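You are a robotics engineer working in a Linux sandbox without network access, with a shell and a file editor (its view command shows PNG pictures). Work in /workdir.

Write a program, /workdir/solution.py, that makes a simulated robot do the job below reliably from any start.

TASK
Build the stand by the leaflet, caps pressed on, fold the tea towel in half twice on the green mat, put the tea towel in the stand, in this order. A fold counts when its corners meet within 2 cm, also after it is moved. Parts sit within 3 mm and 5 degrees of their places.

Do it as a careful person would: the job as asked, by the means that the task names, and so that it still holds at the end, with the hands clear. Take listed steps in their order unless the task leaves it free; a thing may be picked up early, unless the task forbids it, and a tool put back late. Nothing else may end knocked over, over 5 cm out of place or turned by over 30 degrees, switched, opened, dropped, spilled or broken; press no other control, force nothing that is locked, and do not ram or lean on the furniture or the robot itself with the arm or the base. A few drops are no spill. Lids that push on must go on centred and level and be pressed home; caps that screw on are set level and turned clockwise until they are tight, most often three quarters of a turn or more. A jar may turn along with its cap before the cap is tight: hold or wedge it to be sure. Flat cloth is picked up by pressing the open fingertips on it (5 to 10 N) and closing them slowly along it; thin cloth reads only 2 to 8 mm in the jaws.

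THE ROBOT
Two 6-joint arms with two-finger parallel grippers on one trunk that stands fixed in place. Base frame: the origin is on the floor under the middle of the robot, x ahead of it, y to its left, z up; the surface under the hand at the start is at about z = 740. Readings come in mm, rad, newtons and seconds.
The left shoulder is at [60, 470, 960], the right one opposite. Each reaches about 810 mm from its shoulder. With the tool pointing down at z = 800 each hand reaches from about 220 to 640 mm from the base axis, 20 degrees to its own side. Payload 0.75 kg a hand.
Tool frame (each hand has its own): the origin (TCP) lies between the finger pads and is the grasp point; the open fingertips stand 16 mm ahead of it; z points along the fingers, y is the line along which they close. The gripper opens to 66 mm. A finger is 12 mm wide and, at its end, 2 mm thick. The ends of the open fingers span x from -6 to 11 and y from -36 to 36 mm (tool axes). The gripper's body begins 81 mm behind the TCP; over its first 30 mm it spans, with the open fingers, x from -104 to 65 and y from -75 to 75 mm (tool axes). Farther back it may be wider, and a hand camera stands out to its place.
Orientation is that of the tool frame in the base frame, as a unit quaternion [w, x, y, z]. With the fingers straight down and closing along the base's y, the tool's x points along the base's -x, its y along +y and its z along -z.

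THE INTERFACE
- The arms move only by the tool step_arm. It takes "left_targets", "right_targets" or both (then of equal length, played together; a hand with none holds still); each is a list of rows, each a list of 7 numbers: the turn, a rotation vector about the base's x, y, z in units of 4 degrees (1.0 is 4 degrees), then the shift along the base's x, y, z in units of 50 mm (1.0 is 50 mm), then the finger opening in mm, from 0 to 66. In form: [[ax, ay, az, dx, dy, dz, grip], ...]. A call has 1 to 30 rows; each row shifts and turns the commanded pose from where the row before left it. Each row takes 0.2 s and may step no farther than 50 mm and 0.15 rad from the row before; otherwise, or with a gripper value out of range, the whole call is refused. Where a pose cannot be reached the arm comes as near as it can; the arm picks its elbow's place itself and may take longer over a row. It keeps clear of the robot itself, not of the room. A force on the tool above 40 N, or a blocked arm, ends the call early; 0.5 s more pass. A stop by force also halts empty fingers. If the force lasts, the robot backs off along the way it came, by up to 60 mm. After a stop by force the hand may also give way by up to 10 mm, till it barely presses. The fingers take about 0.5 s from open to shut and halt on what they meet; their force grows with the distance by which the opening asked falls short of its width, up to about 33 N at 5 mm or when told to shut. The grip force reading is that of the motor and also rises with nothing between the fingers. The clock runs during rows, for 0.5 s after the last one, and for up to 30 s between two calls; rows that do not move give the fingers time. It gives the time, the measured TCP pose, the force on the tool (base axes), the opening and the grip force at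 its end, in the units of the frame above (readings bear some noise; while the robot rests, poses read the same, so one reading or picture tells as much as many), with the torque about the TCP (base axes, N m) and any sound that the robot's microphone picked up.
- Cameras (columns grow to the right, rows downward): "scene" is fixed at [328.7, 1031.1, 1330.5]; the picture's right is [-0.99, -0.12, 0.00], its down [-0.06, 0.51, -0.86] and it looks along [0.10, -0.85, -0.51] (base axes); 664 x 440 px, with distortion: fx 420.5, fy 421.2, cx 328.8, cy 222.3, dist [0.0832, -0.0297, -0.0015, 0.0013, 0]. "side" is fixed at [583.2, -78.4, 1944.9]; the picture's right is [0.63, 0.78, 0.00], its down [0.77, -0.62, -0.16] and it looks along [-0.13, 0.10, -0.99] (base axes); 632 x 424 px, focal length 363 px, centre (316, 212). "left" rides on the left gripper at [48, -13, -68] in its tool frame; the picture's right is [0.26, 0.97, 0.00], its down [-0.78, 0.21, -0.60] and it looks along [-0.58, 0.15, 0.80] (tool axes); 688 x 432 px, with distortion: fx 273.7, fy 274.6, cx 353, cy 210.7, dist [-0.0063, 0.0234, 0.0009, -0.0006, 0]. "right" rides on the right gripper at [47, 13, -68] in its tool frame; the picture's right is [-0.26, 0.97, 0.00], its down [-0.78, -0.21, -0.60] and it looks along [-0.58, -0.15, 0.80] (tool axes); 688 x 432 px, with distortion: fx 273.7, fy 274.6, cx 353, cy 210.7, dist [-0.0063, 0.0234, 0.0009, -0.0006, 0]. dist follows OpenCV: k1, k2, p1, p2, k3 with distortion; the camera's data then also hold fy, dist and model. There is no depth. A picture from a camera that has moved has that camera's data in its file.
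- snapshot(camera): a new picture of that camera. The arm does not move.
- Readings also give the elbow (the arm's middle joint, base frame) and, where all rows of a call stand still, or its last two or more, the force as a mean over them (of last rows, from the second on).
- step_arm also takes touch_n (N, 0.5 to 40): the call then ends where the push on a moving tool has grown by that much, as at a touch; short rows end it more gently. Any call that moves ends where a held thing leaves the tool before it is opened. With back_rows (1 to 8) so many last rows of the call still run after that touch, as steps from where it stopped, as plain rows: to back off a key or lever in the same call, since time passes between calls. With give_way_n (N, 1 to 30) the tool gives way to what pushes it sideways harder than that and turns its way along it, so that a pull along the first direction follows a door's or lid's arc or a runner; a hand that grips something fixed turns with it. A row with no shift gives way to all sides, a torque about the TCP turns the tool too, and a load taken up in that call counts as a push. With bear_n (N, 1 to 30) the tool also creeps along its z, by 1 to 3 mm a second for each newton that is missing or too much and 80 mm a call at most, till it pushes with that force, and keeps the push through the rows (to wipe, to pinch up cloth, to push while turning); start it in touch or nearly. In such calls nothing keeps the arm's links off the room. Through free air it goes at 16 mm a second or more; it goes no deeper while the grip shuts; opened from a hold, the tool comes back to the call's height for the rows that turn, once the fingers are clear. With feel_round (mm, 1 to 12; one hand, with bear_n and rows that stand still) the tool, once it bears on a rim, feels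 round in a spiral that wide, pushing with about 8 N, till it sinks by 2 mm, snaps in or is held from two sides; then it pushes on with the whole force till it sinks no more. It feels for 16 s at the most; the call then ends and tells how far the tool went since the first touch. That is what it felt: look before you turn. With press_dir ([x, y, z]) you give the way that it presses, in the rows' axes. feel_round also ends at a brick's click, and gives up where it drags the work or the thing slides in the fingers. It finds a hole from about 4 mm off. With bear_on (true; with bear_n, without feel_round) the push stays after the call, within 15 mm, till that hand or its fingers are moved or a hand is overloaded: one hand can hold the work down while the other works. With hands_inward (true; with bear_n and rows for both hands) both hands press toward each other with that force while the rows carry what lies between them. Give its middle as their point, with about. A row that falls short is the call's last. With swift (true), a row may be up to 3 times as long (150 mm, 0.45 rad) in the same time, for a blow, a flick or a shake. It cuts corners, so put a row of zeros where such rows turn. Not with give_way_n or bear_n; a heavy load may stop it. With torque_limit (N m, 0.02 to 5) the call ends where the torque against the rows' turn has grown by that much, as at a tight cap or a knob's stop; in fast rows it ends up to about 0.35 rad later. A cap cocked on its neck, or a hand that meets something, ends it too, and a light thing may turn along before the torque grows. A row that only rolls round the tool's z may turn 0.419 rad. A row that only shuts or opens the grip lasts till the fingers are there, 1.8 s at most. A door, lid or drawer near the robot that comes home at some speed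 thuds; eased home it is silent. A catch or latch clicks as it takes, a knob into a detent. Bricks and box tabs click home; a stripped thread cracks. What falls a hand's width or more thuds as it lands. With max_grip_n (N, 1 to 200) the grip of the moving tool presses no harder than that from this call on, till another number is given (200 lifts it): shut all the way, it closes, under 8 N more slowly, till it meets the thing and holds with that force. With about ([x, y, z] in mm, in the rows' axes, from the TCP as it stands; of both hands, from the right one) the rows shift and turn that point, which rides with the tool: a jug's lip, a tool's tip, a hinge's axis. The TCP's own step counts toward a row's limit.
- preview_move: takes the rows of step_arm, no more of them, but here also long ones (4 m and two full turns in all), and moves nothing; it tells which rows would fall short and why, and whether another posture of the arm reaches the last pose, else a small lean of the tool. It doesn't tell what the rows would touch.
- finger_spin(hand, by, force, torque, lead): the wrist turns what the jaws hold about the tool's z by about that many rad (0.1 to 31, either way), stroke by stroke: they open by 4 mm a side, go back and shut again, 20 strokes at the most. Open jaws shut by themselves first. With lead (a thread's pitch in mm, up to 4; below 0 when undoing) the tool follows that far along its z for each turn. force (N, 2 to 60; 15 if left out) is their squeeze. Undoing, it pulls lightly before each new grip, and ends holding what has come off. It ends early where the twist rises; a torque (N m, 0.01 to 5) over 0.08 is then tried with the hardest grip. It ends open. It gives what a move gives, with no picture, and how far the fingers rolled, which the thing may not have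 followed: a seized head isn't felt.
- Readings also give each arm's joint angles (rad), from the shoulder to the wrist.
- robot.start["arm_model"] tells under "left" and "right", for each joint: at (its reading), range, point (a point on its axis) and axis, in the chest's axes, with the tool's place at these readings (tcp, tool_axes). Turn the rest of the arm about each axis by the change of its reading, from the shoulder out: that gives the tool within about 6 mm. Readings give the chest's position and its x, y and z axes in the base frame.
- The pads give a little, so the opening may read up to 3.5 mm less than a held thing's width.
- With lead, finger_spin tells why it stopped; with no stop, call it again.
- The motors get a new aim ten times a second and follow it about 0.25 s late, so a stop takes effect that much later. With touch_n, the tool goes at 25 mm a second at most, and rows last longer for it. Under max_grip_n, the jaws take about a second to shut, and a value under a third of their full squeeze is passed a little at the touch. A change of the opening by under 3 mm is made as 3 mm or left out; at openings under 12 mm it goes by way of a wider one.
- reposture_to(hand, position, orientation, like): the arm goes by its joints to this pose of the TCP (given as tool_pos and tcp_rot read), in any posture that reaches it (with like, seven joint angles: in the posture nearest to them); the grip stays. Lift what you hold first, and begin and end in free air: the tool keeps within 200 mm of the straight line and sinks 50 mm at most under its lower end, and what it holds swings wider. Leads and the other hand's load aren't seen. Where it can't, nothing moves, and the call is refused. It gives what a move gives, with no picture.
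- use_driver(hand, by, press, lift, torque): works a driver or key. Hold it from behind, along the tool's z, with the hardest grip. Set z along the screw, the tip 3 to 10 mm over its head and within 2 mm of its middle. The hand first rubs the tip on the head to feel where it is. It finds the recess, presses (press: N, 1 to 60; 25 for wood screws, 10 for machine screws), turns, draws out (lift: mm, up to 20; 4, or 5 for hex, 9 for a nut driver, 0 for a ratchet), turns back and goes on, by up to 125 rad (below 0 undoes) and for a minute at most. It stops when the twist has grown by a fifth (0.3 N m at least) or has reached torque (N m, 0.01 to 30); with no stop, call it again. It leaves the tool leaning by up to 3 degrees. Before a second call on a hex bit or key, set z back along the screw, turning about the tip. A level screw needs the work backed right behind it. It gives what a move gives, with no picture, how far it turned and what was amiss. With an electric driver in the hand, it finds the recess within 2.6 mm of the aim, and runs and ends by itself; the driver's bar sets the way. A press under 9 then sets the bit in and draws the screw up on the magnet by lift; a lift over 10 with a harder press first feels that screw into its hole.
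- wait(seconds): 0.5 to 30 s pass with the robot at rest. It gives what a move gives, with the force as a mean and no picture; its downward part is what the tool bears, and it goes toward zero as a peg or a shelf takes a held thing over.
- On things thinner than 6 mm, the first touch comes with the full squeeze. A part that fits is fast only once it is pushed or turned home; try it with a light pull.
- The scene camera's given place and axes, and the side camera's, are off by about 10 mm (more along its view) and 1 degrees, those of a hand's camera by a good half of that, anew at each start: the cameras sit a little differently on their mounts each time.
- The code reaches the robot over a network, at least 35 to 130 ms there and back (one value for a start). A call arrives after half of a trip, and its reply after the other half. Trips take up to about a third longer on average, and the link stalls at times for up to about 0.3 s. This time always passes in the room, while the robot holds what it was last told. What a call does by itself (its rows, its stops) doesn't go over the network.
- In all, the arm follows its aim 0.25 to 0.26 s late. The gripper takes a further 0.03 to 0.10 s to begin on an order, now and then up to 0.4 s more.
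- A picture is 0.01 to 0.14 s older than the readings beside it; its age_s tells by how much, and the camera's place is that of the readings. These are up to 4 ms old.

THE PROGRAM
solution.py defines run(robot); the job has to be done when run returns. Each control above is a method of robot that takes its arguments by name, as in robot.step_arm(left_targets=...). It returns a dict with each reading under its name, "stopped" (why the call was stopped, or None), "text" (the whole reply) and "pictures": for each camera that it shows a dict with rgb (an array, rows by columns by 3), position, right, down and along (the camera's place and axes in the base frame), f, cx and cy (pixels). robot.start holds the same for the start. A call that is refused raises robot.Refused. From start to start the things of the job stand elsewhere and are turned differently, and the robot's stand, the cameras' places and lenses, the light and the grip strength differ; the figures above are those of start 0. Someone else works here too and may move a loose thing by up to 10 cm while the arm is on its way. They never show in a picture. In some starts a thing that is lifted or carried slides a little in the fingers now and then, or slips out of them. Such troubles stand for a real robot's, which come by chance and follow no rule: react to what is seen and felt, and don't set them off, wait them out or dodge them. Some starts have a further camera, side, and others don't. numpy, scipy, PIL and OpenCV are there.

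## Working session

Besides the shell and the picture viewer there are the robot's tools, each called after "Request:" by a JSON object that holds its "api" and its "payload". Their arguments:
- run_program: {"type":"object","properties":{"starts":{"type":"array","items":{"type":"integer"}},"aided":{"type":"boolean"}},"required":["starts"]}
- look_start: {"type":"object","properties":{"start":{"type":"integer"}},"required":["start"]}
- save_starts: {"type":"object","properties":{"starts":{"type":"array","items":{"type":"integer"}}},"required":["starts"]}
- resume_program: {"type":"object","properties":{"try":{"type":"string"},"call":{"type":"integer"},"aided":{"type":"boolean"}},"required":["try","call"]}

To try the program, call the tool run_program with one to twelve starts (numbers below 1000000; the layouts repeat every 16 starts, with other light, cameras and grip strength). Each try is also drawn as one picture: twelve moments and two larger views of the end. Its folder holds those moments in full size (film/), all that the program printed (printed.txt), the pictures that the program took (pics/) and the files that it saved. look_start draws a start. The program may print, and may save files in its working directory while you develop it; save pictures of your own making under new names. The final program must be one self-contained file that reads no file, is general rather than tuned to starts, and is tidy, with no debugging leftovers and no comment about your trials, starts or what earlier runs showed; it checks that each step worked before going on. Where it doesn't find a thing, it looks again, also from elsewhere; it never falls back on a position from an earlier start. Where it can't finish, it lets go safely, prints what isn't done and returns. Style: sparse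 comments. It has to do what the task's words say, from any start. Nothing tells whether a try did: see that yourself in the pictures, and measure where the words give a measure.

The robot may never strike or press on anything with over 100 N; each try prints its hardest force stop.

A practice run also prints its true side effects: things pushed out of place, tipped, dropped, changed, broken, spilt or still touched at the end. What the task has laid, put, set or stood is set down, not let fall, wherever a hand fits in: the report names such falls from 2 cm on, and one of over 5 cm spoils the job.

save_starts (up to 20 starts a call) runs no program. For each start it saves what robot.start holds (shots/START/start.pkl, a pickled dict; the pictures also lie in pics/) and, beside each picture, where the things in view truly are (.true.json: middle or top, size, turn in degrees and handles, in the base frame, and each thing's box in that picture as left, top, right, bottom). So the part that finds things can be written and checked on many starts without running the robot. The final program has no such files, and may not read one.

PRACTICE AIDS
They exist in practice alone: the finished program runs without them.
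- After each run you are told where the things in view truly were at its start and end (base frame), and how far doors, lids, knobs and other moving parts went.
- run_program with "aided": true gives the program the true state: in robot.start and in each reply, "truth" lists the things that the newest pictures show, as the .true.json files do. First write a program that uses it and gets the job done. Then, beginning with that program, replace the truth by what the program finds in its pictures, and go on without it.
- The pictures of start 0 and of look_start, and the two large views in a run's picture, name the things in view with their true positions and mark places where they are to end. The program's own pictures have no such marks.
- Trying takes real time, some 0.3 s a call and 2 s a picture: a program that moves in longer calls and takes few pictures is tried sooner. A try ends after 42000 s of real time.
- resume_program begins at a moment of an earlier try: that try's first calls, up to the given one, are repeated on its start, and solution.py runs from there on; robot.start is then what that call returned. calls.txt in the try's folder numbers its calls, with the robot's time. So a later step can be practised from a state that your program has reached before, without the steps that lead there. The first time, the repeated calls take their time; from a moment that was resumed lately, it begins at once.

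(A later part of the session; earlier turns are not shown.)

Request:
{"api": "resume_program", "payload": {"try": "122_start146", "call": 174, "aided": true}}

```text
start 146: the program ran to its end; ended at 293 s after 2 calls; force stops 0; side effects: stand header is still touched; picture: runs/123_start146/film.png
truly, at the start (base frame, mm): stand middle [503.0, -452.0, 779.0], turned -92.0 degrees; long slat middle [317.0, 219.0, 754.0], turned 80.0 degrees; long slat middle [376.0, 346.0, 754.0], turned -91.0 degrees; long slat middle [419.0, 346.0, 754.0], turned -91.0 degrees; long slat middle [462.0, 345.0, 754.0], turned -91.0 degrees; short slat middle [505.0, 384.0, 754.0], turned -91.0 degrees; short slat middle [548.0, 384.0, 754.0], turned -91.0 degrees; short slat middle [628.0, 419.0, 754.0], turned -96.0 degrees; short slat middle [716.0, 313.0, 745.0], turned 92.0 degrees; price board middle [503.0, -452.0, 778.0], turned -92.0 degrees; dowel cap middle [547.0, 194.0, 758.0], turned 164.0 degrees; dowel cap middle [609.0, 207.0, 758.0], turned 115.0 degrees; tea towel middle [490.0, -91.0, 741.0], its own corners [[287.0, 60.0, 741.0], [418.0, -320.0, 741.0], [683.0, -240.0, 745.0], [553.0, 140.0, 741.0]], 100% lying open; green mat top [485.0, -70.0, 740.0], turned -90.0 degrees; stand top [503.0, -452.0, 752.0], turned -92.0 degrees; slat board middle [483.0, 345.0, 744.0], turned -91.0 degrees
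truly, at the end (base frame, mm): stand middle [503.0, -452.0, 779.0], turned -92.0 degrees; long slat middle [317.0, 219.0, 754.0], turned 80.0 degrees; long slat middle [376.0, 346.0, 754.0], turned -91.0 degrees; long slat middle [419.0, 346.0, 754.0], turned -91.0 degrees; long slat middle [462.0, 345.0, 754.0], turned -91.0 degrees; short slat middle [505.0, 384.0, 754.0], turned -91.0 degrees; short slat middle [548.0, 384.0, 754.0], turned -91.0 degrees; short slat middle [628.0, 419.0, 754.0], turned -96.0 degrees; short slat middle [716.0, 313.0, 745.0], turned 92.0 degrees; price board middle [501.0, -452.0, 779.0], turned -92.0 degrees; dowel cap middle [547.0, 194.0, 758.0], turned 164.0 degrees; dowel cap middle [609.0, 207.0, 758.0], turned 115.0 degrees; tea towel middle [498.0, -68.0, 741.0], its own corners [[341.0, 122.0, 741.0], [376.0, -272.0, 741.0], [642.0, -255.0, 741.0], [614.0, 141.0, 741.0]], 100% lying open; green mat top [485.0, -70.0, 740.0], turned -90.0 degrees; stand top [503.0, -452.0, 752.0], turned -92.0 degrees; slat board middle [483.0, 345.0, 744.0], turned -91.0 degrees
```

Request:
{"api": "resume_program", "payload": {"try": "122_start146", "call": 175, "aided": true}}

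```text
start 146: the program ran to its end; ended at 298 s after 2 calls; force stops 0; side effects: stand header is still touched; picture: runs/124_start146/film.png
truly, at the start (base frame, mm): stand middle [503.0, -452.0, 779.0], turned -92.0 degrees; long slat middle [317.0, 219.0, 754.0], turned 80.0 degrees; long slat middle [376.0, 346.0, 754.0], turned -91.0 degrees; long slat middle [419.0, 346.0, 754.0], turned -91.0 degrees; long slat middle [462.0, 345.0, 754.0], turned -91.0 degrees; short slat middle [505.0, 384.0, 754.0], turned -91.0 degrees; short slat middle [548.0, 384.0, 754.0], turned -91.0 degrees; short slat middle [628.0, 419.0, 754.0], turned -96.0 degrees; short slat middle [716.0, 313.0, 745.0], turned 92.0 degrees; price board middle [503.0, -452.0, 778.0], turned -92.0 degrees; dowel cap middle [547.0, 194.0, 758.0], turned 164.0 degrees; dowel cap middle [609.0, 207.0, 758.0], turned 115.0 degrees; tea towel middle [490.0, -91.0, 741.0], its own corners [[287.0, 60.0, 741.0], [418.0, -320.0, 741.0], [683.0, -240.0, 745.0], [553.0, 140.0, 741.0]], 100% lying open; green mat top [485.0, -70.0, 740.0], turned -90.0 degrees; stand top [503.0, -452.0, 752.0], turned -92.0 degrees; slat board middle [483.0, 345.0, 744.0], turned -91.0 degrees
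truly, at the end (base frame, mm): stand middle [558.0, -517.0, 779.0], turned -100.0 degrees; long slat middle [317.0, 219.0, 754.0], turned 80.0 degrees; long slat middle [376.0, 346.0, 754.0], turned -91.0 degrees; long slat middle [419.0, 346.0, 754.0], turned -91.0 degrees; long slat middle [462.0, 345.0, 754.0], turned -91.0 degrees; short slat middle [505.0, 384.0, 754.0], turned -91.0 degrees; short slat middle [548.0, 384.0, 754.0], turned -91.0 degrees; short slat middle [628.0, 419.0, 754.0], turned -96.0 degrees; short slat middle [716.0, 313.0, 745.0], turned 92.0 degrees; price board middle [577.0, -628.0, 780.0], turned -178.0 degrees; dowel cap middle [547.0, 194.0, 758.0], turned 164.0 degrees; dowel cap middle [609.0, 207.0, 758.0], turned 115.0 degrees; tea towel middle [498.0, -68.0, 741.0], its own corners [[341.0, 122.0, 741.0], [376.0, -272.0, 741.0], [642.0, -255.0, 741.0], [614.0, 141.0, 741.0]], 100% lying open; green mat top [485.0, -70.0, 740.0], turned -90.0 degrees; stand top [558.0, -517.0, 752.0], turned -100.0 degrees; slat board middle [483.0, 345.0, 744.0], turned -91.0 degrees
```

```bash
cd /workdir/dev && python3 - <<'E'
from lib import *
ims=[]
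for r in ('123_start146','124_start146'):
    s=shots(r,'x',False)[0]; ims.append(s.rgb); print(s.tool[:3,3], deg(heading_of(s.tool)), s.opening)
    p,_=peeks(r); ims.append(p[0])
grid(ims,cols=2)
for e in records('122_start146','step'):
    if 172<=e[1]<=180: print(e[1],e[2][0][3],e[2][0][4],deg(e[2][0][1]-e[2][0][2]))
E
ls ../runs/124_start146/film
```

```text
[ 495.05 -454.71  800.34] 87.6432848641393 7.0
[ 569.82 -634.07  804.08] -0.9293110147813266 7.0
172 [1.2 0.3 2.4] [-0.01  0.06 -0.05] [ 0.15 -0.23 -0.18  0.34  0.06 -0.44]
173 [ 0.6 -0.3  1.2] [-0.01  0.04 -0.04] [ 0.17 -0.3  -0.17 -0.18 -0.07  0.02]
174 [ 0.6 -0.4  2. ] [ 0.05  0.03 -0.06] [ 0.15 -0.34 -0.19  0.04 -0.02  0.02]
175 [-3.9  3.   1.3] [0.07 0.05 0.22] [-1.12 -0.95 -0.76 -0.63 -0.22  1.08]
176 [-0.2  2.8 15. ] [0.13 0.43 0.24] [-1.08  0.4  -0.09 -0.39 -0.61  0.61]
177 [-9.5  6.4 19.4] [0.14 0.09 0.27] [-1.05  1.19 -0.26 -0.49 -0.9   0.77]
178 [-13.    7.4  26. ] [0.21 0.36 0.22] [-1.08  1.88 -0.2  -0.4  -1.51  0.59]
179 [ 0.   1.4 10.2] [0.22 0.02 0.06] [-0.55 -0.1  -0.21 -0.03 -0.04  0.13]
180 [ 4.3 -0.8 -1.9] [0.02 0.03 0.01] [-0.33 -1.86 -1.39  0.11  0.6   0.04]
00_292s.png
01_292s.png
02_292s.png
03_298s.png
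04_298s.png
05_298s.png
06_298s.png
07_298s.png
08_298s.png
09_298s.png
10_298s.png
11_298s.png
```

View /workdir/view/a.png

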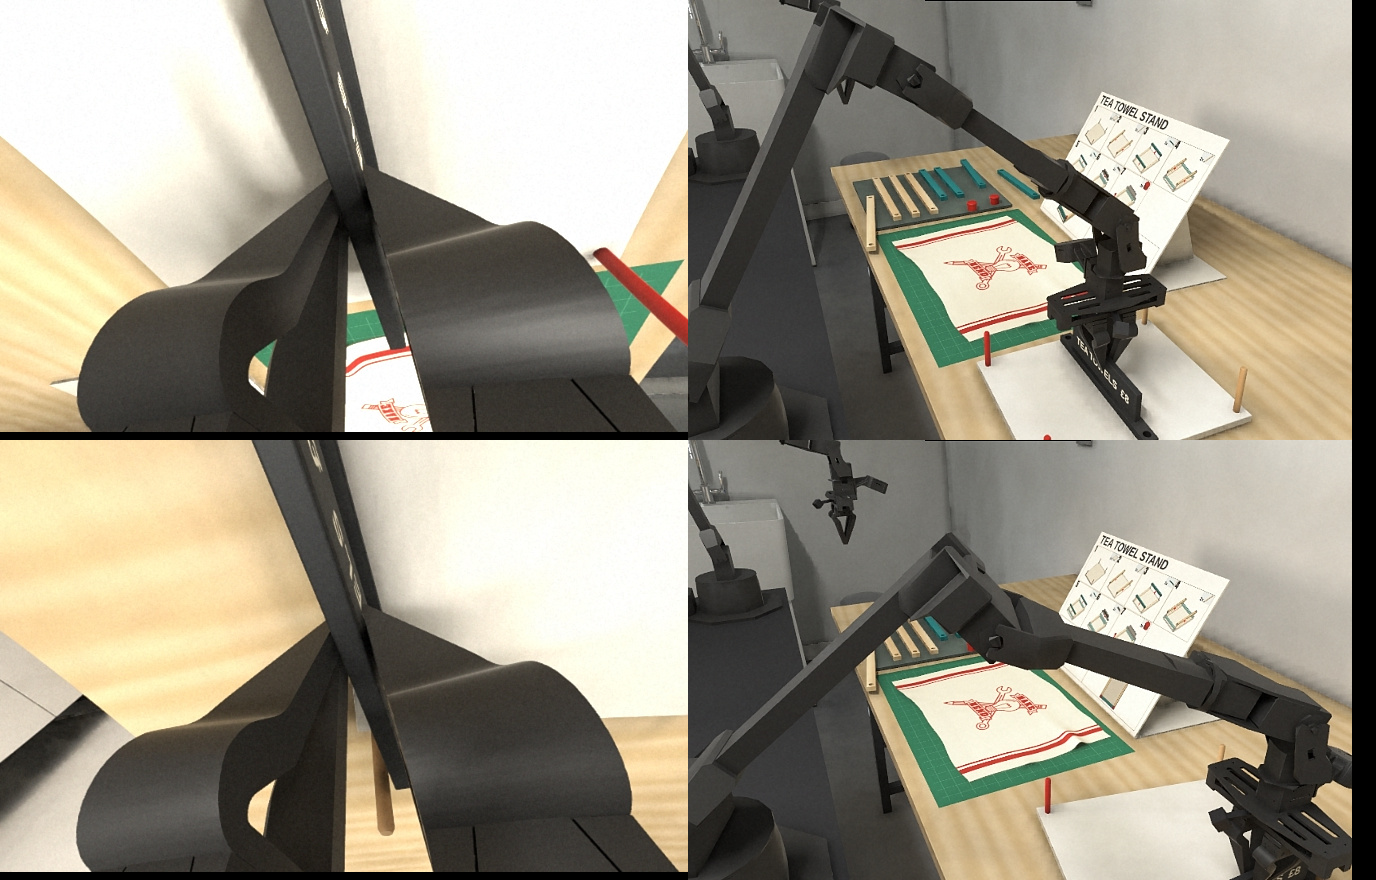

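```bash
cd /workdir/dev && cat > t72.py <<'E'
from lib import *
import matplotlib; matplotlib.use('Agg')
E
python3 t72.py 2>&1 | tail -1; cat > t72.py <<'E'
from lib import *
im=np.full((12//4*300,4*340,3),255,np.uint8)
for k,r in enumerate(sorted(glob.glob('/workdir/runs/122_*'))):
    R=records(r,'stand'); pose=R[-1][2] if '146' in r else R[0][2]
    S=shots(r,None,False); n0=R[0][1]
    x0,y0=k%4*340,k//4*300
    def plot(s,pts,c):
        px=s.project(pts); ok=lookup(s.clear,px,cv2.INTER_NEAREST)>0
        v=lookup(s.smooth,px)[ok]; t=v*s.arm.tint+1
        w=np.log(t[:,0]/t[:,2]); keep=t[:,0]<1.4*t[:,1]
        for b,ww in zip(v[keep,1],w[keep]):
            if b>100 and -0.05<ww<0.7: cv2.circle(im,(int(x0+(b-100)*2),int(y0+280-ww*400)),1,c,-1)
    rng=np.random.default_rng(0)
    for s in S:
        if s.tag in('stand','check','survey','bar') and s.arm.name=='right' and s.n<n0+100 and ('146' not in r or s.n>=n0):
            plot(s,apply(pose,np.c_[rng.uniform(-110,110,40),rng.uniform(20,80,40)*rng.choice([-1,1],40),np.zeros(40)]),(0,0,255))
            plot(s,apply(pose,np.c_[rng.uniform(-110,110,60),rng.uniform(-170,-130,60),np.zeros(60)-12]),(200,120,0))
        if s.tag in('towel','corner','pinch','far') and s.truth:
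            T=[t for t in s.truth if t['name']=='tea towel']
            if T:
                c=np.array(T[0]['own_corners'])
                if norm(c[0]-c[2])>450:
                    u,v=rng.uniform(0.08,0.92,(2,30,1)); plot(s,(1-u)*((1-v)*c[0]+v*c[1])+u*((1-v)*c[3]+v*c[2]),(0,160,0))
    cv2.line(im,(x0,y0+280-96),(x0+320,y0+280-96),(255,0,0)); cv2.line(im,(x0,y0+280),(x0+310,y0+280),(0,0,0)); cv2.line(im,(x0+200,y0),(x0+200,y0+280),(0,0,0)); cv2.line(im,(x0+270,y0),(x0+270,y0+280),(150,150,150)); cv2.putText(im,r[-3:],(x0+5,y0+15),0,0.5,(0,0,0))
grid([im])
E
python3 t72.py
```

```text
ModuleNotFoundError: No module named 'matplotlib'
```

View /workdir/view/a.png

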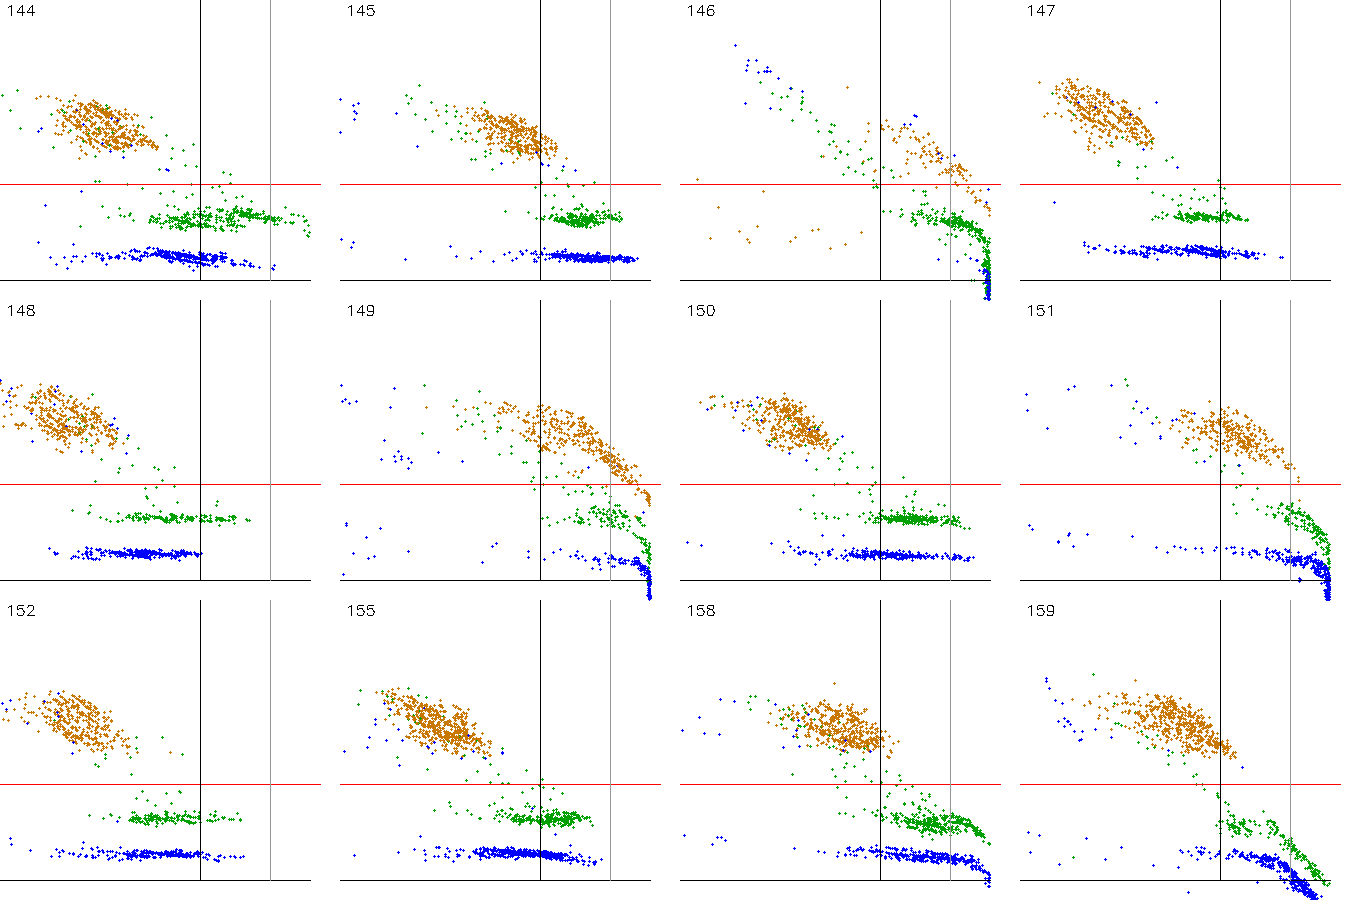

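```bash
cd /workdir/dev && grep -nE "SLATS|BAR|DRAG|TAKE l|TROUBLE|STOP" ../runs/122_start145/log.txt | tail -32 | cut -c1-170; grep -hE "DRAG" -A3 ../runs/122_start15[02]/log.txt ../runs/122_start151/log.txt | grep -E "DRAG|BAR|TAKE" | cut -c1-150;  grep -h "TAKE left" ../runs/122_*/log.txt | grep -v "\[-\?0\.  *-\?0\.\]" | cut -c1-100
```

```text
422:TAKE left long slat 16.8 [-1.81  1.73 18.97] [-0.  0.]
424:BAR long slat [274.41 -18.52 740.87] -89.65 0.99 1
449:BAR short slat [640.48 428.62 737.53] 99.33 0.95 1
452:TAKE left short slat 16.8 [-2.55  4.36 19.1 ] [-0.  0.]
454:BAR short slat [275.78 -20.54 740.16] 89.99 0.96 1
476:BAR short slat [273.6  -20.75 740.27] 90.3 0.97 1
491:BAR short slat [275.12 -21.56 740.78] 90.48 0.96 1
511:BAR short slat [274.18 -22.02 740.07] 90.42 0.96 1
525:BAR short slat [274.25 -21.72 740.64] 90.03 0.97 1
542:BAR short slat [274.32 -21.06 740.45] 90.99 0.96 1
556:BAR short slat [271.68 -20.03 740.63] 90.44 0.97 1
579:BAR short slat [746.95 314.91 736.03] 76.87 0.93 1
581:DRAG [746.95 314.91 747.03] [-102.25   23.86   -0.  ]
583:TROUBLE 1023 the left arm cannot reach [643. 339. 761.] | add pass_slat bring_near drag move_together follow
598:SLATS s(747,315,735)0.96 [ 467.65  202.38  757.    594.31  238.22  757.    868.2  -203.13  757.    892.61 -231.1   757.  ]
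600:BAR short slat [747.87 315.04 737.2 ] 76.92 0.94 1
602:DRAG [747.87 315.04 748.2 ] [-102.27   23.77   -0.  ]
605:BAR short slat [645.59 338.81 737.2 ] 76.92 0.0 0
607:BAR short slat [730.61 318.67 737.75] -106.2 0.75 1
609:BAR short slat [731.76 318.77 736.99] 74.22 0.94 1
611:DRAG [731.76 318.76 747.99] [-86.61  24.47  -0.  ]
615:BAR short slat [645.15 343.24 736.99] 74.22 0.0 0
617:BAR short slat [645.15 343.24 736.99] 74.22 0.0 0
618:TROUBLE 1090 a short slat is not where it was | add pass_slat measure
633:SLATS s(700,323,742)0.56 [ 467.21  202.32  757.    594.64  238.64  757.    869.82 -202.22  757.    892.68 -230.74  757.  ]
635:BAR short slat [700.34 323.97 742.05] -106.74 0.0 0
637:BAR short slat [700.34 323.97 742.05] -106.74 0.0 0
638:TROUBLE 1128 a short slat is not where it was | add pass_slat measure
653:SLATS s(701,324,741)0.52 l(600,-165,754)0.32 [ 467.64  202.    757.    594.2   237.87  757.    868.55 -201.86  757.    893.64 -230.82  757.  ]
655:BAR short slat [701.06 324.93 741.79] -106.72 0.0 0
657:BAR short slat [701.06 324.93 741.79] -106.72 0.0 0
658:TROUBLE 1166 a short slat is not where it was | add pass_slat measure
DRAG [745.13 375.57 753.29] [-62.68  41.18  -0.  ]
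BAR long slat [716.21 396.44 741.56] 46.62 0.95 1
DRAG [715.7  395.45 752.63] [-25.42  24.06  -0.  ]
DRAG [715.87 397.84 752.65] [-26.73  22.6   -0.  ]
BAR long slat [710.62 397.33 741.24] -131.6 0.96 1
DRAG [740.44 323.02 747.98] [-114.43   11.42   -0.  ]
TAKE left short slat 17.3 [-1.12 -0.47 21.59] [-2.02 -7.74]
TAKE left short slat 17.2 [-0.55 -1.02 23.41] [-2.76 11.67]
TAKE left long slat 17.5 [-1.16  3.15 23.82] [-11.35 -16.24]
```

```bash
cd /workdir/dev && for s in 147 148; do echo == $s; sed -n '/CHECKPOINT part 9/,$p' ../runs/122_start$s/log.txt | grep -E "SLATS|CAP|TAKE|TROUBLE|STOP|STUB|PROUD|TURN|touch" | cut -c1-170; done
```

```text
== 147
CAP [454.41 290.42 758.8 ] [0. 0. 1.] 0.92
TAKE cap 22.4 [-2.1   0.37 10.95] [-0.  0.]
CAP [275.65  13.6  748.6 ] [0. 0. 1.] 0.94
TAKE cap 21.7 [-1.08  0.63 11.48] [-0.  0.]
STUB [-0.6  0.1  0. ] 0.92 in hand [ 0.36 -0.28  0.03] 0.98
   touch [-0.15 -0.59  0.1 ] [0.7 0.7 2.2]
CAPSUNK 0 [-1.38 -0.86 -0.3 ]
STUB [0. 0. 0.] 0.92 in hand [ 0.49 -0.35  0.04] 0.98
   touch [-1.18 -0.3  -0.33] [ 0.4 -0.2  4. ]
CAPSUNK 1 [-0.99 -0.45 -0.55]
STUB [0. 0. 0.] 0.92 in hand [ 0.66 -0.35  0.05] 0.98
   touch [-0.9   0.25  0.15] [ 0.  -0.1  1.7]
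CAPSUNK 2 [-2.61 -0.3  -1.37]
STUB [-0.2  0.3  0. ] 0.92 in hand [ 1.24 -0.46  0.1 ] 0.99
   touch [ 0.26 -0.74  0.58] [ 0.8 -0.9  2.4]
CAPSUNK 3 [-1.17 -0.73 -2.22]
TROUBLE 779 a cap does not go on its dowel | add_cap set_cap
SLATS [272.46  13.98 757.   666.87 355.55 757.  ]
CAP [273.    12.77 749.2 ] [0. 0. 1.] 0.86
CAP [272.63  14.56 748.9 ] [0. 0. 1.] 0.94
TAKE cap 19.8 [-2.01  0.56 11.55] [-0.  0.]
STUB [-0.3  0.   0. ] 0.92 in hand [ 3.71 -0.62  0.26] 0.92
TROUBLE 840 a cap or its dowel is not where it was | add_cap set_cap over_dowel
SLATS [271.53   8.47 757.   666.97 355.69 757.  ]
CAP [272.39   7.48 749.5 ] [0. 0. 1.] 0.85
CAP [271.76   8.1  750.7 ] [0. 0. 1.] 0.93
TAKE cap 21.3 [-3.01  0.53  9.98] [-0.  0.]
STUB [-0.4  0.   0. ] 0.91 in hand [0.13 0.21 0.  ] 0.98
   touch [-0.26 -0.48  0.86] [-1.2 -1.5  9.2]
CAPSUNK 4 [-0.71 -0.41  0.69]
STUB [-0.2  0.4  0. ] 0.93 in hand [ 0.29 -0.    0.02] 0.97
   touch [-0.15  0.39 -0.2 ] [ 0.7 -0.8  1.7]
CAPSUNK 5 [-1.17  0.81 -7.68]
CAP [ 263.75 -407.18  801.55] [0. 0. 1.] 0.82
CAPPED [-0.5   1.35 -4.63]
   STOP stopped in row 3 (right hand): the force on the tool passed its limit at 44 N (the readings are from after the stop); the commanded pose is now the measured one [
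TROUBLE 954 a move was stopped: stopped in row 3 (right hand): the force on the tool passed its limit at 44 N (the readings are from after the stop); the commanded pose i
CAP [ 263.59 -407.64  803.65] [0. 0. 1.] 0.86
CAPPED [-0.66  0.89 -2.53]
CAP [ 263.15 -407.82  804.55] [0. 0. 1.] 0.86
CAPPED [-1.1   0.72 -1.63]
PROUD 1.59
SLATS [667.18 355.61 757.  ]
CAP [669.3  355.62 750.1 ] [0. 0. 1.] 0.95
TAKE cap 0.0 [ 0.2   0.26 12.86] [-10.   0.]
TROUBLE 1017 the left hand missed a cap | add_cap set_cap pass_cap take_upright_cap take_cap
SLATS [747.45 347.45 757.  ]
CAP [751.16 346.42 749.35] [0. 0. 1.] 0.96
TAKE cap 22.4 [-0.41 -0.63 12.71] [-38.   0.]
TROUBLE 1064 the left arm cannot reach [476. 158. 805.] | add_cap set_cap pass_cap put travel move move_together follow
SLATS [748.98 348.57 757.  ]
CAP [753.17 347.18 749.35] [0. 0. 1.] 0.96
TAKE cap 22.4 [-0.53  1.09 12.16] [-40.   0.]
TROUBLE 1116 the left arm cannot reach [427. 124. 804.] | add_cap set_cap pass_cap put travel move move_together follow
SLATS [749.45 344.67 757.  ]
CAP [753.34 343.52 749.8 ] [0. 0. 1.] 0.96
TAKE cap 22.4 [-0.35 -1.36 12.44] [-40.   0.]
TROUBLE 1168 the left arm cannot reach [416. 115. 804.] | add_cap set_cap pass_cap put travel move move_together follow
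== 148
CAP [521.56 350.16 759.85] [0. 0. 1.] 0.93
TAKE cap 22.5 [-1.86 -0.94 12.26] [-0.  0.]
CAP [281.8   10.02 748.  ] [0. 0. 1.] 0.94
TAKE cap 20.6 [-2.17  0.7   9.92] [-0.  0.]
STUB [-0.3  0.2  0. ] 0.94 in hand [1.9  0.02 0.11] 0.95
TROUBLE 589 a cap or its dowel is not where it was | add_cap set_cap over_dowel
SLATS [273.78   5.15 757.   742.54 375.26 757.  ]
CAP [273.93   4.84 748.9 ] [0. 0. 1.] 0.88
CAP [274.48   4.71 747.85] [0. 0. 1.] 0.93
TAKE cap 22.5 [-1.23  0.84 11.66] [-0.  0.]
STUB [-0.7 -0.2  0. ] 0.93 in hand [ 0.85 -0.53  0.06] 0.97
   touch [ 0.24  0.33 -0.3 ] [ 1.2 -0.1  3.2]
CAPSUNK 0 [-0.89  0.48 -6.68]
CAP [ 285.56 -409.45  807.1 ] [0. 0. 1.] 0.87
CAPPED [-3.91  0.69  0.3 ]
   STOP stopped in row 3 (right hand): the force on the tool passed its limit at 46 N (the readings are from after the stop); the commanded pose is now the measured one [
PROUD 0.51
CAP [745.38 374.59 750.25] [0. 0. 1.] 0.95
TAKE cap 22.3 [-1.    0.32 13.11] [-34.   0.]
TROUBLE 704 the left arm cannot reach [279.  16. 780.] | add_cap set_cap pass_cap put travel move move_together follow
SLATS [745.22 373.69 757.  ]
CAP [747.23 373.64 751.45] [0. 0. 1.] 0.94
TAKE cap 22.3 [-0.81  1.76 13.07] [-34.   0.]
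TROUBLE 755 the left arm cannot reach [279.  15. 780.] | add_cap set_cap pass_cap put travel move move_together follow
SLATS [748.26 372.45 757.  ]
CAP [749.87 372.14 751.75] [0. 0. 1.] 0.94
TAKE cap 22.3 [-0.38  1.42 12.42] [-36.  -0.]
TROUBLE 807 the left arm cannot reach [402. 109. 805.] | add_cap set_cap pass_cap put travel move move_together follow
SLATS [748.79 371.51 757.  ]
CAP [750.06 371.16 751.3 ] [0. 0. 1.] 0.96
TAKE cap 22.5 [ 0.06  0.79 12.45] [-36.   0.]
TROUBLE 860 the left arm cannot reach [402. 109. 805.] | add_cap set_cap pass_cap put travel move move_together follow
```

```bash
cd /workdir; for s in 144 150 152 155 158 151; do echo == $s; sed -n '/CHECKPOINT part 9/,/CHECKPOINT cap 2/p' runs/122_start$s/log.txt | grep -E "CAPSUNK|CAPPED|TAKE|TROUBLE|STOP|STUB|PROUD|TURN|touch" | cut -c1-100 | head -24; done
```

```text
== 144
TAKE cap 21.5 [-3.05  0.42  9.33] [-0.  0.]
TAKE cap 22.6 [-2.02  0.11 11.98] [-0.  0.]
STUB [-0.6  0.8  0. ] 0.93 in hand [-0.81 -0.81 -0.04] 0.92
   touch [-0.23  0.08  0.16] [-0.3  0.9  2. ]
CAPSUNK 0 [-0.35 -0.35 -6.07]
CAPPED [-0.24  0.96  0.09]
PROUD 1.91
TAKE cap 21.8 [-0.69  0.92 10.3 ] [-2.  0.]
TAKE cap 22.6 [-3.26 -1.09 12.28] [-0.  0.]
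STUB [0.1 0.  0. ] 0.91 in hand [0.23 0.19 0.01] 0.87
   touch [ 0.04 -0.45  0.4 ] [0.3 0.5 1.3]
CAPSUNK 0 [-1.01 -0.63 -8.55]
CAPPED [-0.41 -0.4   1.19]
   STOP stopped in row 3 (right hand): the force on the tool passed its limit at 44 N (the readings 
PROUD 2.32
TROUBLE 946 a cap is not home | add_cap
CAPPED [-0.56 -0.66 -0.01]
CAPPED [-0.16 -0.05 -0.46]
   STOP stopped in row 3 (right hand): the force on the tool passed its limit at 44 N (the readings 
PROUD 2.32
TROUBLE 979 a cap is not home | add_cap
CAPPED [-0.34 -0.12 -0.61]
CAPPED [-0.39 -0.36 -0.31]
PROUD 1.92
== 150
TAKE cap 21.8 [0.2  1.62 8.68] [33.  0.]
TURN [ 0.   -0.31  0.95]
TAKE cap 21.8 [-2.15 -0.07 10.56] [-0.  0.]
STUB [-0.6 -0.8  0. ] 0.9 in hand [-1.03  0.37 -0.08] 0.97
   touch [-0.59 -0.34  0.12] [-0.1  0.5  1.7]
CAPSUNK 0 [-1.16 -0.46 -0.46]
STUB [-0.2 -0.7  0. ] 0.92 in hand [-0.73  0.17 -0.05] 0.97
   touch [-0.72 -0.72 -0.19] [0.1 0.1 1.9]
CAPSUNK 1 [-3.03 -0.6  -0.93]
STUB [-0.3 -0.6  0. ] 0.9 in hand [-0.43  0.29 -0.03] 0.97
   touch [-0.48  0.65  0.64] [0.  0.1 1.6]
CAPSUNK 2 [-1.66  0.78 -1.44]
STUB [ 0.  -0.6  0. ] 0.91 in hand [-0.24  0.07 -0.02] 0.98
   touch [ 1.28  0.38 -0.32] [0.3 0.4 1.9]
CAPSUNK 3 [ 0.13  0.83 -6.46]
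CAPPED [-2.65  0.2  -4.41]
PROUD 0.14
TAKE cap 22.7 [-2.03 -1.59 11.55] [-0.  0.]
TAKE cap 22.7 [-2.15  1.29 11.74] [-0.  0.]
STUB [-1.  -0.5  0. ] 0.94 in hand [-1.44  0.48 -0.11] 0.95
   touch [0.23 0.04 0.3 ] [-2.1 -1.1  6.9]
CAPSUNK 0 [ 0.17  0.17 -0.04]
STUB [-0.7 -0.3  0. ] 0.93 in hand [-0.73  0.73 -0.07] 0.93
   touch [-0.22 -0.4   0.22] [0.6 0.1 1.7]
== 152
TAKE cap 22.4 [-2.54  1.43 11.19] [-0.  0.]
TAKE cap 22.4 [-1.04  0.18 11.99] [-0.  0.]
STUB [ 1.1 -0.3  0. ] 0.96 in hand [0.23 0.74 0.  ] 0.98
   touch [ 0.13 -0.62 -1.  ] [-0.4 -0.8  1.5]
CAPSUNK 0 [ 0.17 -0.84 -6.61]
CAPPED [ 0.91 -0.59  3.96]
PROUD 4.83
TROUBLE 1029 a cap is not home | add_cap
CAPPED [ 0.84 -0.67  4.41]
CAPPED [ 1.03 -0.65  3.96]
PROUD 4.74
TROUBLE 1062 a cap is not home | add_cap
CAPPED [ 1.02 -0.86  4.11]
CAPPED [ 1.04 -0.6   3.51]
PROUD 4.83
TROUBLE 1094 a cap is not home | add_cap
CAPPED [ 0.98 -0.68  3.51]
CAPPED [ 0.9  -0.52  4.11]
PROUD 4.87
TROUBLE 1124 a cap is not home | add_cap
== 155
TAKE cap 22.4 [-2.17 -0.26 11.97] [-0.  0.]
TAKE cap 21.8 [-4.85 -0.14  9.46] [-0.  0.]
STUB [0.4 0.1 0. ] 0.94 in hand [-0.2  -1.43  0.01] 0.94
   touch [0.76 0.74 0.28] [1.  0.5 2.3]
CAPSUNK 0 [ 0.07  1.1  -7.8 ]
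CAPPED [1.49 1.   1.24]
PROUD 0.82
TAKE cap 22.4 [-1.31 -2.55 13.59] [-0.  0.]
TAKE cap 22.4 [-1.62 -0.1  11.47] [-0.  0.]
STUB [1.6 1.1 0. ] 0.92 in hand [ 0.45 -1.81  0.06] 0.91
TROUBLE 751 a cap or its dowel is not where it was | add_cap set_cap over_dowel
TAKE cap 22.4 [-0.74 -0.21 12.  ] [-0.  0.]
STUB [1.5 1.  0. ] 0.92 in hand [ 0.73 -1.59  0.08] 0.93
TROUBLE 814 a cap or its dowel is not where it was | add_cap set_cap over_dowel
TAKE cap 22.4 [-3.95 -0.53 11.77] [-0.  0.]
STUB [1.5 0.9 0. ] 0.93 in hand [ 0.14 -1.76  0.04] 0.91
TROUBLE 874 a cap or its dowel is not where it was | add_cap set_cap over_dowel
TAKE cap 21.1 [-2.16 -0.39  9.86] [-0.  0.]
STUB [1.  0.5 0. ] 0.92 in hand [ 0.89 -2.37  0.1 ] 0.92
TROUBLE 934 a cap or its dowel is not where it was | add_cap set_cap over_dowel
== 158
TAKE cap 21.8 [-1.85 -0.08 10.28] [-0.  0.]
TAKE cap 22.1 [-1.55 -1.53 11.76] [-0.  0.]
STUB [ 0.3 -0.6  0. ] 0.92 in hand [-0.65  0.33 -0.05] 0.98
   touch [-0.58  0.07  0.3 ] [-0.1 -0.2  3.4]
CAPSUNK 0 [-0.49 -0.55 -0.6 ]
STUB [ 0.3 -0.4  0. ] 0.9 in hand [ 0.05  0.25 -0.  ] 0.98
   touch [ 0.24  0.23 -0.08] [1.2 0.2 2.6]
CAPSUNK 1 [-0.06  0.23 -0.48]
STUB [ 0.2 -0.4  0. ] 0.91 in hand [0.18 0.12 0.01] 0.98
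   touch [-0.27  0.48  0.6 ] [0.8 0.4 1.1]
CAPSUNK 2 [-1.07  0.27 -0.7 ]
STUB [ 0.2 -0.4  0. ] 0.91 in hand [0.29 0.2  0.02] 0.98
   touch [-0.65  0.33  0.31] [0.  0.1 1.7]
CAPSUNK 3 [-0.64 -0.29 -1.28]
TROUBLE 712 a cap does not go on its dowel | add_cap set_cap
TAKE cap 21.1 [-4.49  1.23  7.29] [-0.  0.]
STUB [ 0.4 -0.5  0. ] 0.91 in hand [ 0.17  0.88 -0.01] 0.96
   touch [-0.18 -0.29  0.71] [-0.1 -2.3  4.7]
CAPSUNK 4 [-1.38 -0.22 -6.1 ]
CAPPED [ 1.8   0.61 -3.11]
PROUD 1.36
TAKE cap 22.5 [-1.12  0.29 11.18] [-0.  0.]
TAKE cap 22.3 [-1.64 -0.66 11.85] [-0.  0.]
STUB [-0.6 -1.   0. ] 0.93 in hand [-0.67  1.37 -0.06] 0.94
== 151
TROUBLE 1047 the right arm cannot reach [ 633. -414.  927.] | add_cap set_cap pass_cap measure_cap l
TROUBLE 1082 the right arm cannot reach [ 616. -296.  934.] | add_cap set_cap pass_cap measure_cap l
TAKE cap 22.8 [-2.21 -1.24 11.94] [-0.  0.]
TAKE cap 22.8 [-2.08 -0.78 11.36] [-0.  0.]
STUB [-0.2  0.2  0. ] 0.94 in hand [-0.13  0.18 -0.01] 0.95
   touch [-0.33 -0.12  0.35] [ 0.3 -0.9  1.2]
CAPSUNK 0 [-1.17  0.37 -8.89]
CAPPED [-0.08  0.49  0.1 ]
PROUD -1.31
TAKE cap 22.6 [-0.02  1.55 13.6 ] [-38.   0.]
TROUBLE 1201 the left arm cannot reach [271. -28. 786.] | add_cap set_cap pass_cap put travel move m
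TROUBLE 1241 the right arm cannot reach [ 616. -296.  934.] | add_cap set_cap pass_cap measure_cap l
TROUBLE 1275 the right arm cannot reach [ 616. -295.  934.] | add_cap set_cap pass_cap measure_cap l
TAKE cap 22.3 [-1.18 -1.36 12.96] [-36.  -0.]
TROUBLE 1322 the left arm cannot reach [271. -28. 764.] | add_cap set_cap pass_cap put lower move mo
```

```bash
cd /workdir/dev && cat > t73.py <<'E'
import sys,glob,re
for r in sys.argv[1:]:
  for d in sorted(glob.glob(f'/workdir/runs/{r}*')):
    L=open(d+'/log.txt').read().split('\n'); out=[]; cur=None
    num=lambda l:[float(x) for x in re.findall(r'-?\d+\.?\d*(?:e-?\d+)?',l)]
    for l in L:
        if l.startswith('STUB'): st=num(l)
        if l.startswith('   touch'): v=num(l); z=v[2]; cur='in %4.1f %4.1f at %4.1f %4.1f %4.1f|'%(st[4],st[5],*v[:3]); xy=v[:2]
        elif l.startswith('   press') and cur is not None:
            v=num(l); z+=v[3]; cur+=' %d:%.1f(%d)'%(v[0],z,v[9])
        elif l.startswith('CAPSUNK') and cur: cur+=' *'
        elif cur is not None and l.startswith(('   shot','TROUBLE')): out.append(cur); cur=None
    if out: print(d[-12:]); print('\n'.join(out))
E
python3 t73.py 122
```

```text
122_start144
in -0.8 -0.8 at -0.2  0.1  0.2| 3:-0.7(1) 5:-1.5(1) 7:-3.2(2) 9:-5.6(3) 11:-6.1(12) * 13:-7.2(22) 2:-7.1(21)
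in  0.2  0.2 at  0.0 -0.5  0.4| 3:-1.5(2) 5:-4.1(2) 7:-8.5(4) * 2:-8.5(6)
122_start147
in  0.4 -0.3 at -0.1 -0.6  0.1| 3:-0.1(0) 5:-0.2(5) 7:-0.3(8) 9:-0.3(13) 11:-0.3(10) *
in  0.5 -0.3 at -1.2 -0.3 -0.3| 3:-0.3(8) 5:-0.4(9) 7:-0.4(9) 9:-0.6(16) 11:-0.6(13) *
in  0.7 -0.3 at -0.9  0.2  0.1| 3:-0.7(0) 5:-0.9(5) 7:-0.9(8) 9:-1.1(12) 11:-1.1(11) 13:-1.4(13) *
in  1.2 -0.5 at  0.3 -0.7  0.6| 3:-0.7(0) 5:-1.6(8) 7:-2.0(15) 9:-2.0(15) 11:-2.2(18) 13:-2.2(18) *
in  0.1  0.2 at -0.3 -0.5  0.9| 3:0.9(6) 5:0.9(9) 7:0.9(9) 9:0.9(9) 11:0.8(13) 13:0.7(17) 15:0.7(15) *
in  0.3 -0.0 at -0.1  0.4 -0.2| 3:-1.0(2) 5:-1.3(2) 7:-2.1(1) 9:-4.3(2) 11:-5.8(2) 13:-7.7(2) * 2:-8.5(0)
122_start148
in  0.8 -0.5 at  0.2  0.3 -0.3| 3:-1.4(1) 5:-2.8(2) 7:-4.2(2) 9:-6.7(3) * 13:-10.1(4) 2:-10.1(4)
122_start150
in -1.0  0.4 at -0.6 -0.3  0.1| 3:-0.3(1) 5:-0.4(4) 7:-0.3(5) 9:-0.4(8) 11:-0.5(10) *
in -0.7  0.2 at -0.7 -0.7 -0.2| 3:-0.4(3) 5:-0.6(6) 7:-0.8(3) 9:-0.7(7) 11:-0.9(13) *
in -0.4  0.3 at -0.5  0.7  0.6| 3:-0.7(2) 5:-0.9(9) 7:-1.1(11) 9:-1.2(13) 11:-1.2(14) 13:-1.4(15) *
in -0.2  0.1 at  1.3  0.4 -0.3| 3:-1.1(1) 5:-2.2(2) 7:-4.0(2) 9:-6.5(2) * 13:-10.7(5) 2:-10.6(5)
in -1.4  0.5 at  0.2  0.0  0.3| 3:0.3(7) 5:0.3(11) 7:0.2(11) 9:0.1(13) 11:-0.0(15) *
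in -0.7  0.7 at -0.2 -0.4  0.2| 3:-0.1(7) 5:-0.2(11) 7:-0.1(12) 9:-0.3(15) 11:-0.3(16) *
in -0.8  0.1 at -0.2  0.4 -0.0| 3:-1.0(1) 5:-1.5(3) 7:-2.3(5) 9:-4.5(2) 11:-7.9(1) * 2:-9.3(3)
122_start151
in -0.1  0.2 at -0.3 -0.1  0.3| 3:-0.6(3) 5:-2.9(2) 7:-5.0(2) 9:-8.9(4) * 2:-9.0(3)
122_start152
in  0.2  0.7 at  0.1 -0.6 -1.0| 3:-2.7(2) 5:-5.1(3) 7:-5.4(9) 9:-6.6(12) * 13:-6.7(23) 16:-6.7(25) 2:-6.8(26)
122_start155
in -0.2 -1.4 at  0.8  0.7  0.3| 3:-0.5(4) 5:-1.1(2) 7:-2.8(2) 9:-4.8(2) 11:-7.8(4) * 2:-8.2(2)
122_start158
in -0.7  0.3 at -0.6  0.1  0.3| 3:0.1(13) 5:0.1(11) 7:0.0(15) 9:0.0(15) 11:-0.6(15) *
in  0.1  0.2 at  0.2  0.2 -0.1| 3:-0.4(7) 5:-0.4(10) 7:-0.5(11) 9:-0.5(13) 11:-0.5(15) *
in  0.2  0.1 at -0.3  0.5  0.6| 3:-0.3(2) 5:-0.5(7) 7:-0.6(11) 9:-0.6(13) 11:-0.7(14) 13:-0.7(17) *
in  0.3  0.2 at -0.7  0.3  0.3| 3:-0.9(2) 5:-1.0(12) 7:-1.1(15) 9:-1.1(14) 11:-1.2(18) 13:-1.3(19) *
in  0.2  0.9 at -0.2 -0.3  0.7| 3:-1.5(2) 5:-3.3(1) 7:-6.1(1) * 13:-8.0(5) 2:-8.2(9)
in -0.7  1.4 at  0.0  0.2 -0.7| 3:-1.9(2) 5:-3.8(1) 7:-6.2(1) * 13:-7.0(10) 2:-7.2(14)
```

```bash
cd /workdir
grep -h "CHECKPOINT part 9" runs/122_start{144,147,148,150,151,152,155,158}/log.txt
cat > dev/e58.py <<'E'
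import glob as _g
def last_state(run, tag):
    for l in open(f'/workdir/runs/{run:03d}_start{start_number()}/log.txt'):
        if l.startswith('CHECKPOINT ' + tag): return int(l.split(' t ')[0].split()[-1])
def run(robot):
    try:
        job = restored(Job, robot, 122, last_state(122, 'part 9'))
        for arm in job.arms: job.aim_at(arm, arm.aim)
        self, arm, seat = job, job.right, CAP_SEATS[0]
        held = self.take_upright_cap(arm, self.measure_cap(arm, self.pass_cap()))
        for off in ([0,0],[2,0],[0,2],[-2,0],[0,-2],[2.5,2.5],[-2.5,-2.5]):
            aim = shifted(self.over_dowel(seat, held), [*off, 0])
            self.move(arm, raised(aim, 22))
            bias = self.home_in(arm, raised(aim, 4), within=0.5)
            self.sink(arm, [raised(arm.goal, -4)], bias, 1.0)
            say('TRIAL', off, (arm.pose - aim)[:3, 3], arm.force)
            t = self.clock
            reply = self.note(robot.step_arm(right_targets=[[0] * 7] * 3, bear_n=8, feel_round=5, press_dir=[0, 0, -1]))
            say('FELT', self.clock - t, (arm.pose - aim)[:3, 3], arm.force, arm.opening, reply['stopped'], [l for l in reply['text'].split('\n') if not l.startswith(('left', 'right', 'chest', 'clock'))])
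            self.shoot(arm, 'felt')
            say('TRUE', [(t['name'][:5], t.get('centre'), t.get('yaw')) for t in self.truth if t['name'] in ('stand', 'dowel cap') and t.get('centre')])
            self.note(robot.step_arm(right_targets=[[0, 0, 0, 0, 0, 0.06, 0]] * 14))
            self.resync(arm, raised(aim, 35))
    except Exception:
        say(traceback.format_exc())
E
python3 - <<'E'
exec(open('dev/ed.py').read())
sub('src/g_build.py',("norm((seen - cap)[:3, 3]) > 1.6","norm((seen - cap)[:3, 3]) > 3"))
E
python3 dev/build.py dev/devtools.py dev/e58.py
```

```text
CHECKPOINT part 9 of the stand 800 t 1391.4
CHECKPOINT part 9 of the stand 674 t 1216.0
CHECKPOINT part 9 of the stand 559 t 977.8
CHECKPOINT part 9 of the stand 757 t 1295.0
CHECKPOINT part 9 of the stand 1047 t 1861.4
CHECKPOINT part 9 of the stand 965 t 1641.5
CHECKPOINT part 9 of the stand 638 t 1142.7
CHECKPOINT part 9 of the stand 611 t 1045.2
```

Request:
{"api": "resume_program", "payload": {"try": "122_start158", "call": 611, "aided": true}}

```text
start 158: the program ran to its end; ended at 1127 s after 52 calls; force stops 0; side effects: stand cap0 is still touched; picture: runs/125_start158/film.png
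truly, at the start (base frame, mm): stand middle [426.0, -362.0, 779.0], turned -79.0 degrees; long slat middle [308.0, 405.0, 755.0], turned -89.0 degrees; long slat middle [351.0, 406.0, 754.0], turned -90.0 degrees; long slat middle [394.0, 351.0, 754.0], turned -89.0 degrees; long slat middle [436.0, 406.0, 754.0], turned -90.0 degrees; short slat middle [479.0, 447.0, 754.0], turned -90.0 degrees; short slat middle [521.0, 447.0, 754.0], turned -90.0 degrees; short slat middle [564.0, 448.0, 754.0], turned -90.0 degrees; short slat middle [603.0, 493.0, 754.0], turned -91.0 degrees; price board middle [426.0, -362.0, 778.0], turned -79.0 degrees; dowel cap middle [503.0, 300.0, 758.0], turned 128.0 degrees; dowel cap middle [581.0, 303.0, 758.0], turned -156.0 degrees; tea towel middle [418.0, 38.0, 741.0], its own corners [[313.0, 266.0, 750.0], [246.0, -128.0, 741.0], [517.0, -184.0, 741.0], [583.0, 211.0, 741.0]], 100% lying open; green mat top [435.0, -20.0, 740.0], turned -90.0 degrees; stand top [426.0, -362.0, 752.0], turned -79.0 degrees; slat board middle [458.0, 407.0, 744.0], turned -90.0 degrees
truly, at the end (base frame, mm): stand middle [587.0, -332.0, 894.0], turned -97.0 degrees; long slat middle [560.0, -429.0, 909.0], turned 158.0 degrees; long slat middle [583.0, -240.0, 848.0], turned 157.0 degrees; long slat middle [576.0, -426.0, 923.0], turned 157.0 degrees; long slat middle [599.0, -237.0, 863.0], turned 157.0 degrees; short slat middle [670.0, -372.0, 801.0], turned -97.0 degrees; short slat middle [489.0, -295.0, 972.0], turned -97.0 degrees; short slat middle [686.0, -368.0, 816.0], turned -97.0 degrees; short slat middle [505.0, -292.0, 986.0], turned -97.0 degrees; price board middle [709.0, -364.0, 838.0], turned -97.0 degrees; dowel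 cap middle [505.0, -385.0, 1028.0], turned 35.0 degrees; dowel cap middle [581.0, 303.0, 758.0], turned -156.0 degrees; tea towel middle [448.0, 16.0, 741.0], its own corners [[312.0, 229.0, 741.0], [304.0, -173.0, 741.0], [577.0, -175.0, 741.0], [586.0, 207.0, 741.0]], 100% lying open; green mat top [435.0, -20.0, 740.0], turned -90.0 degrees; stand top [568.0, -335.0, 875.0], turned -97.0 degrees; slat board middle [458.0, 407.0, 744.0], turned -90.0 degrees
```

```bash
cd /workdir/dev && grep -E "TRIAL|FELT|TRUE|STUB|Error|File|TAKE" ../runs/125*/log.txt | cut -c1-420
```

```text
TAKE cap 22.3 [-2.12  0.74 11.08] [-0.  0.]
TAKE cap 22.3 [-1.15  0.24 11.91] [-0.  0.]
STUB [ 0.6 -0.5  0. ] 0.91 in hand [-0.87  0.74 -0.07] 0.95
TRIAL [0, 0] [-0.06  0.47  0.06] [ 0.2 -0.7  1.9]
FELT 2.0 [ 0.63  0.3  -8.24] [-1.5  0.   6.1] 22.3 stopped in row 3 (right hand): it sank and bears again, or is held from two sides; the commanded pose is now the measured one ['the right tool went since the first touch: [-0.1, -0.3, -0.9]', 'heard: snap', 'stopped in row 3 (right hand): it sank and bears again, or is held from two sides; the commanded pose is now the measured one']
TRUE [('stand', [424.0, -363.0, 779.0], -78.0), ('dowel', [317.0, -487.0, 806.0], 29.0), ('dowel', [581.0, 303.0, 758.0], -156.0)]
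  File "solution.py", line 2220, in run
  File "solution.py", line 1639, in over_dowel
  File "solution.py", line 1350, in measure_stand
  File "solution.py", line 1326, in survey_stand
```

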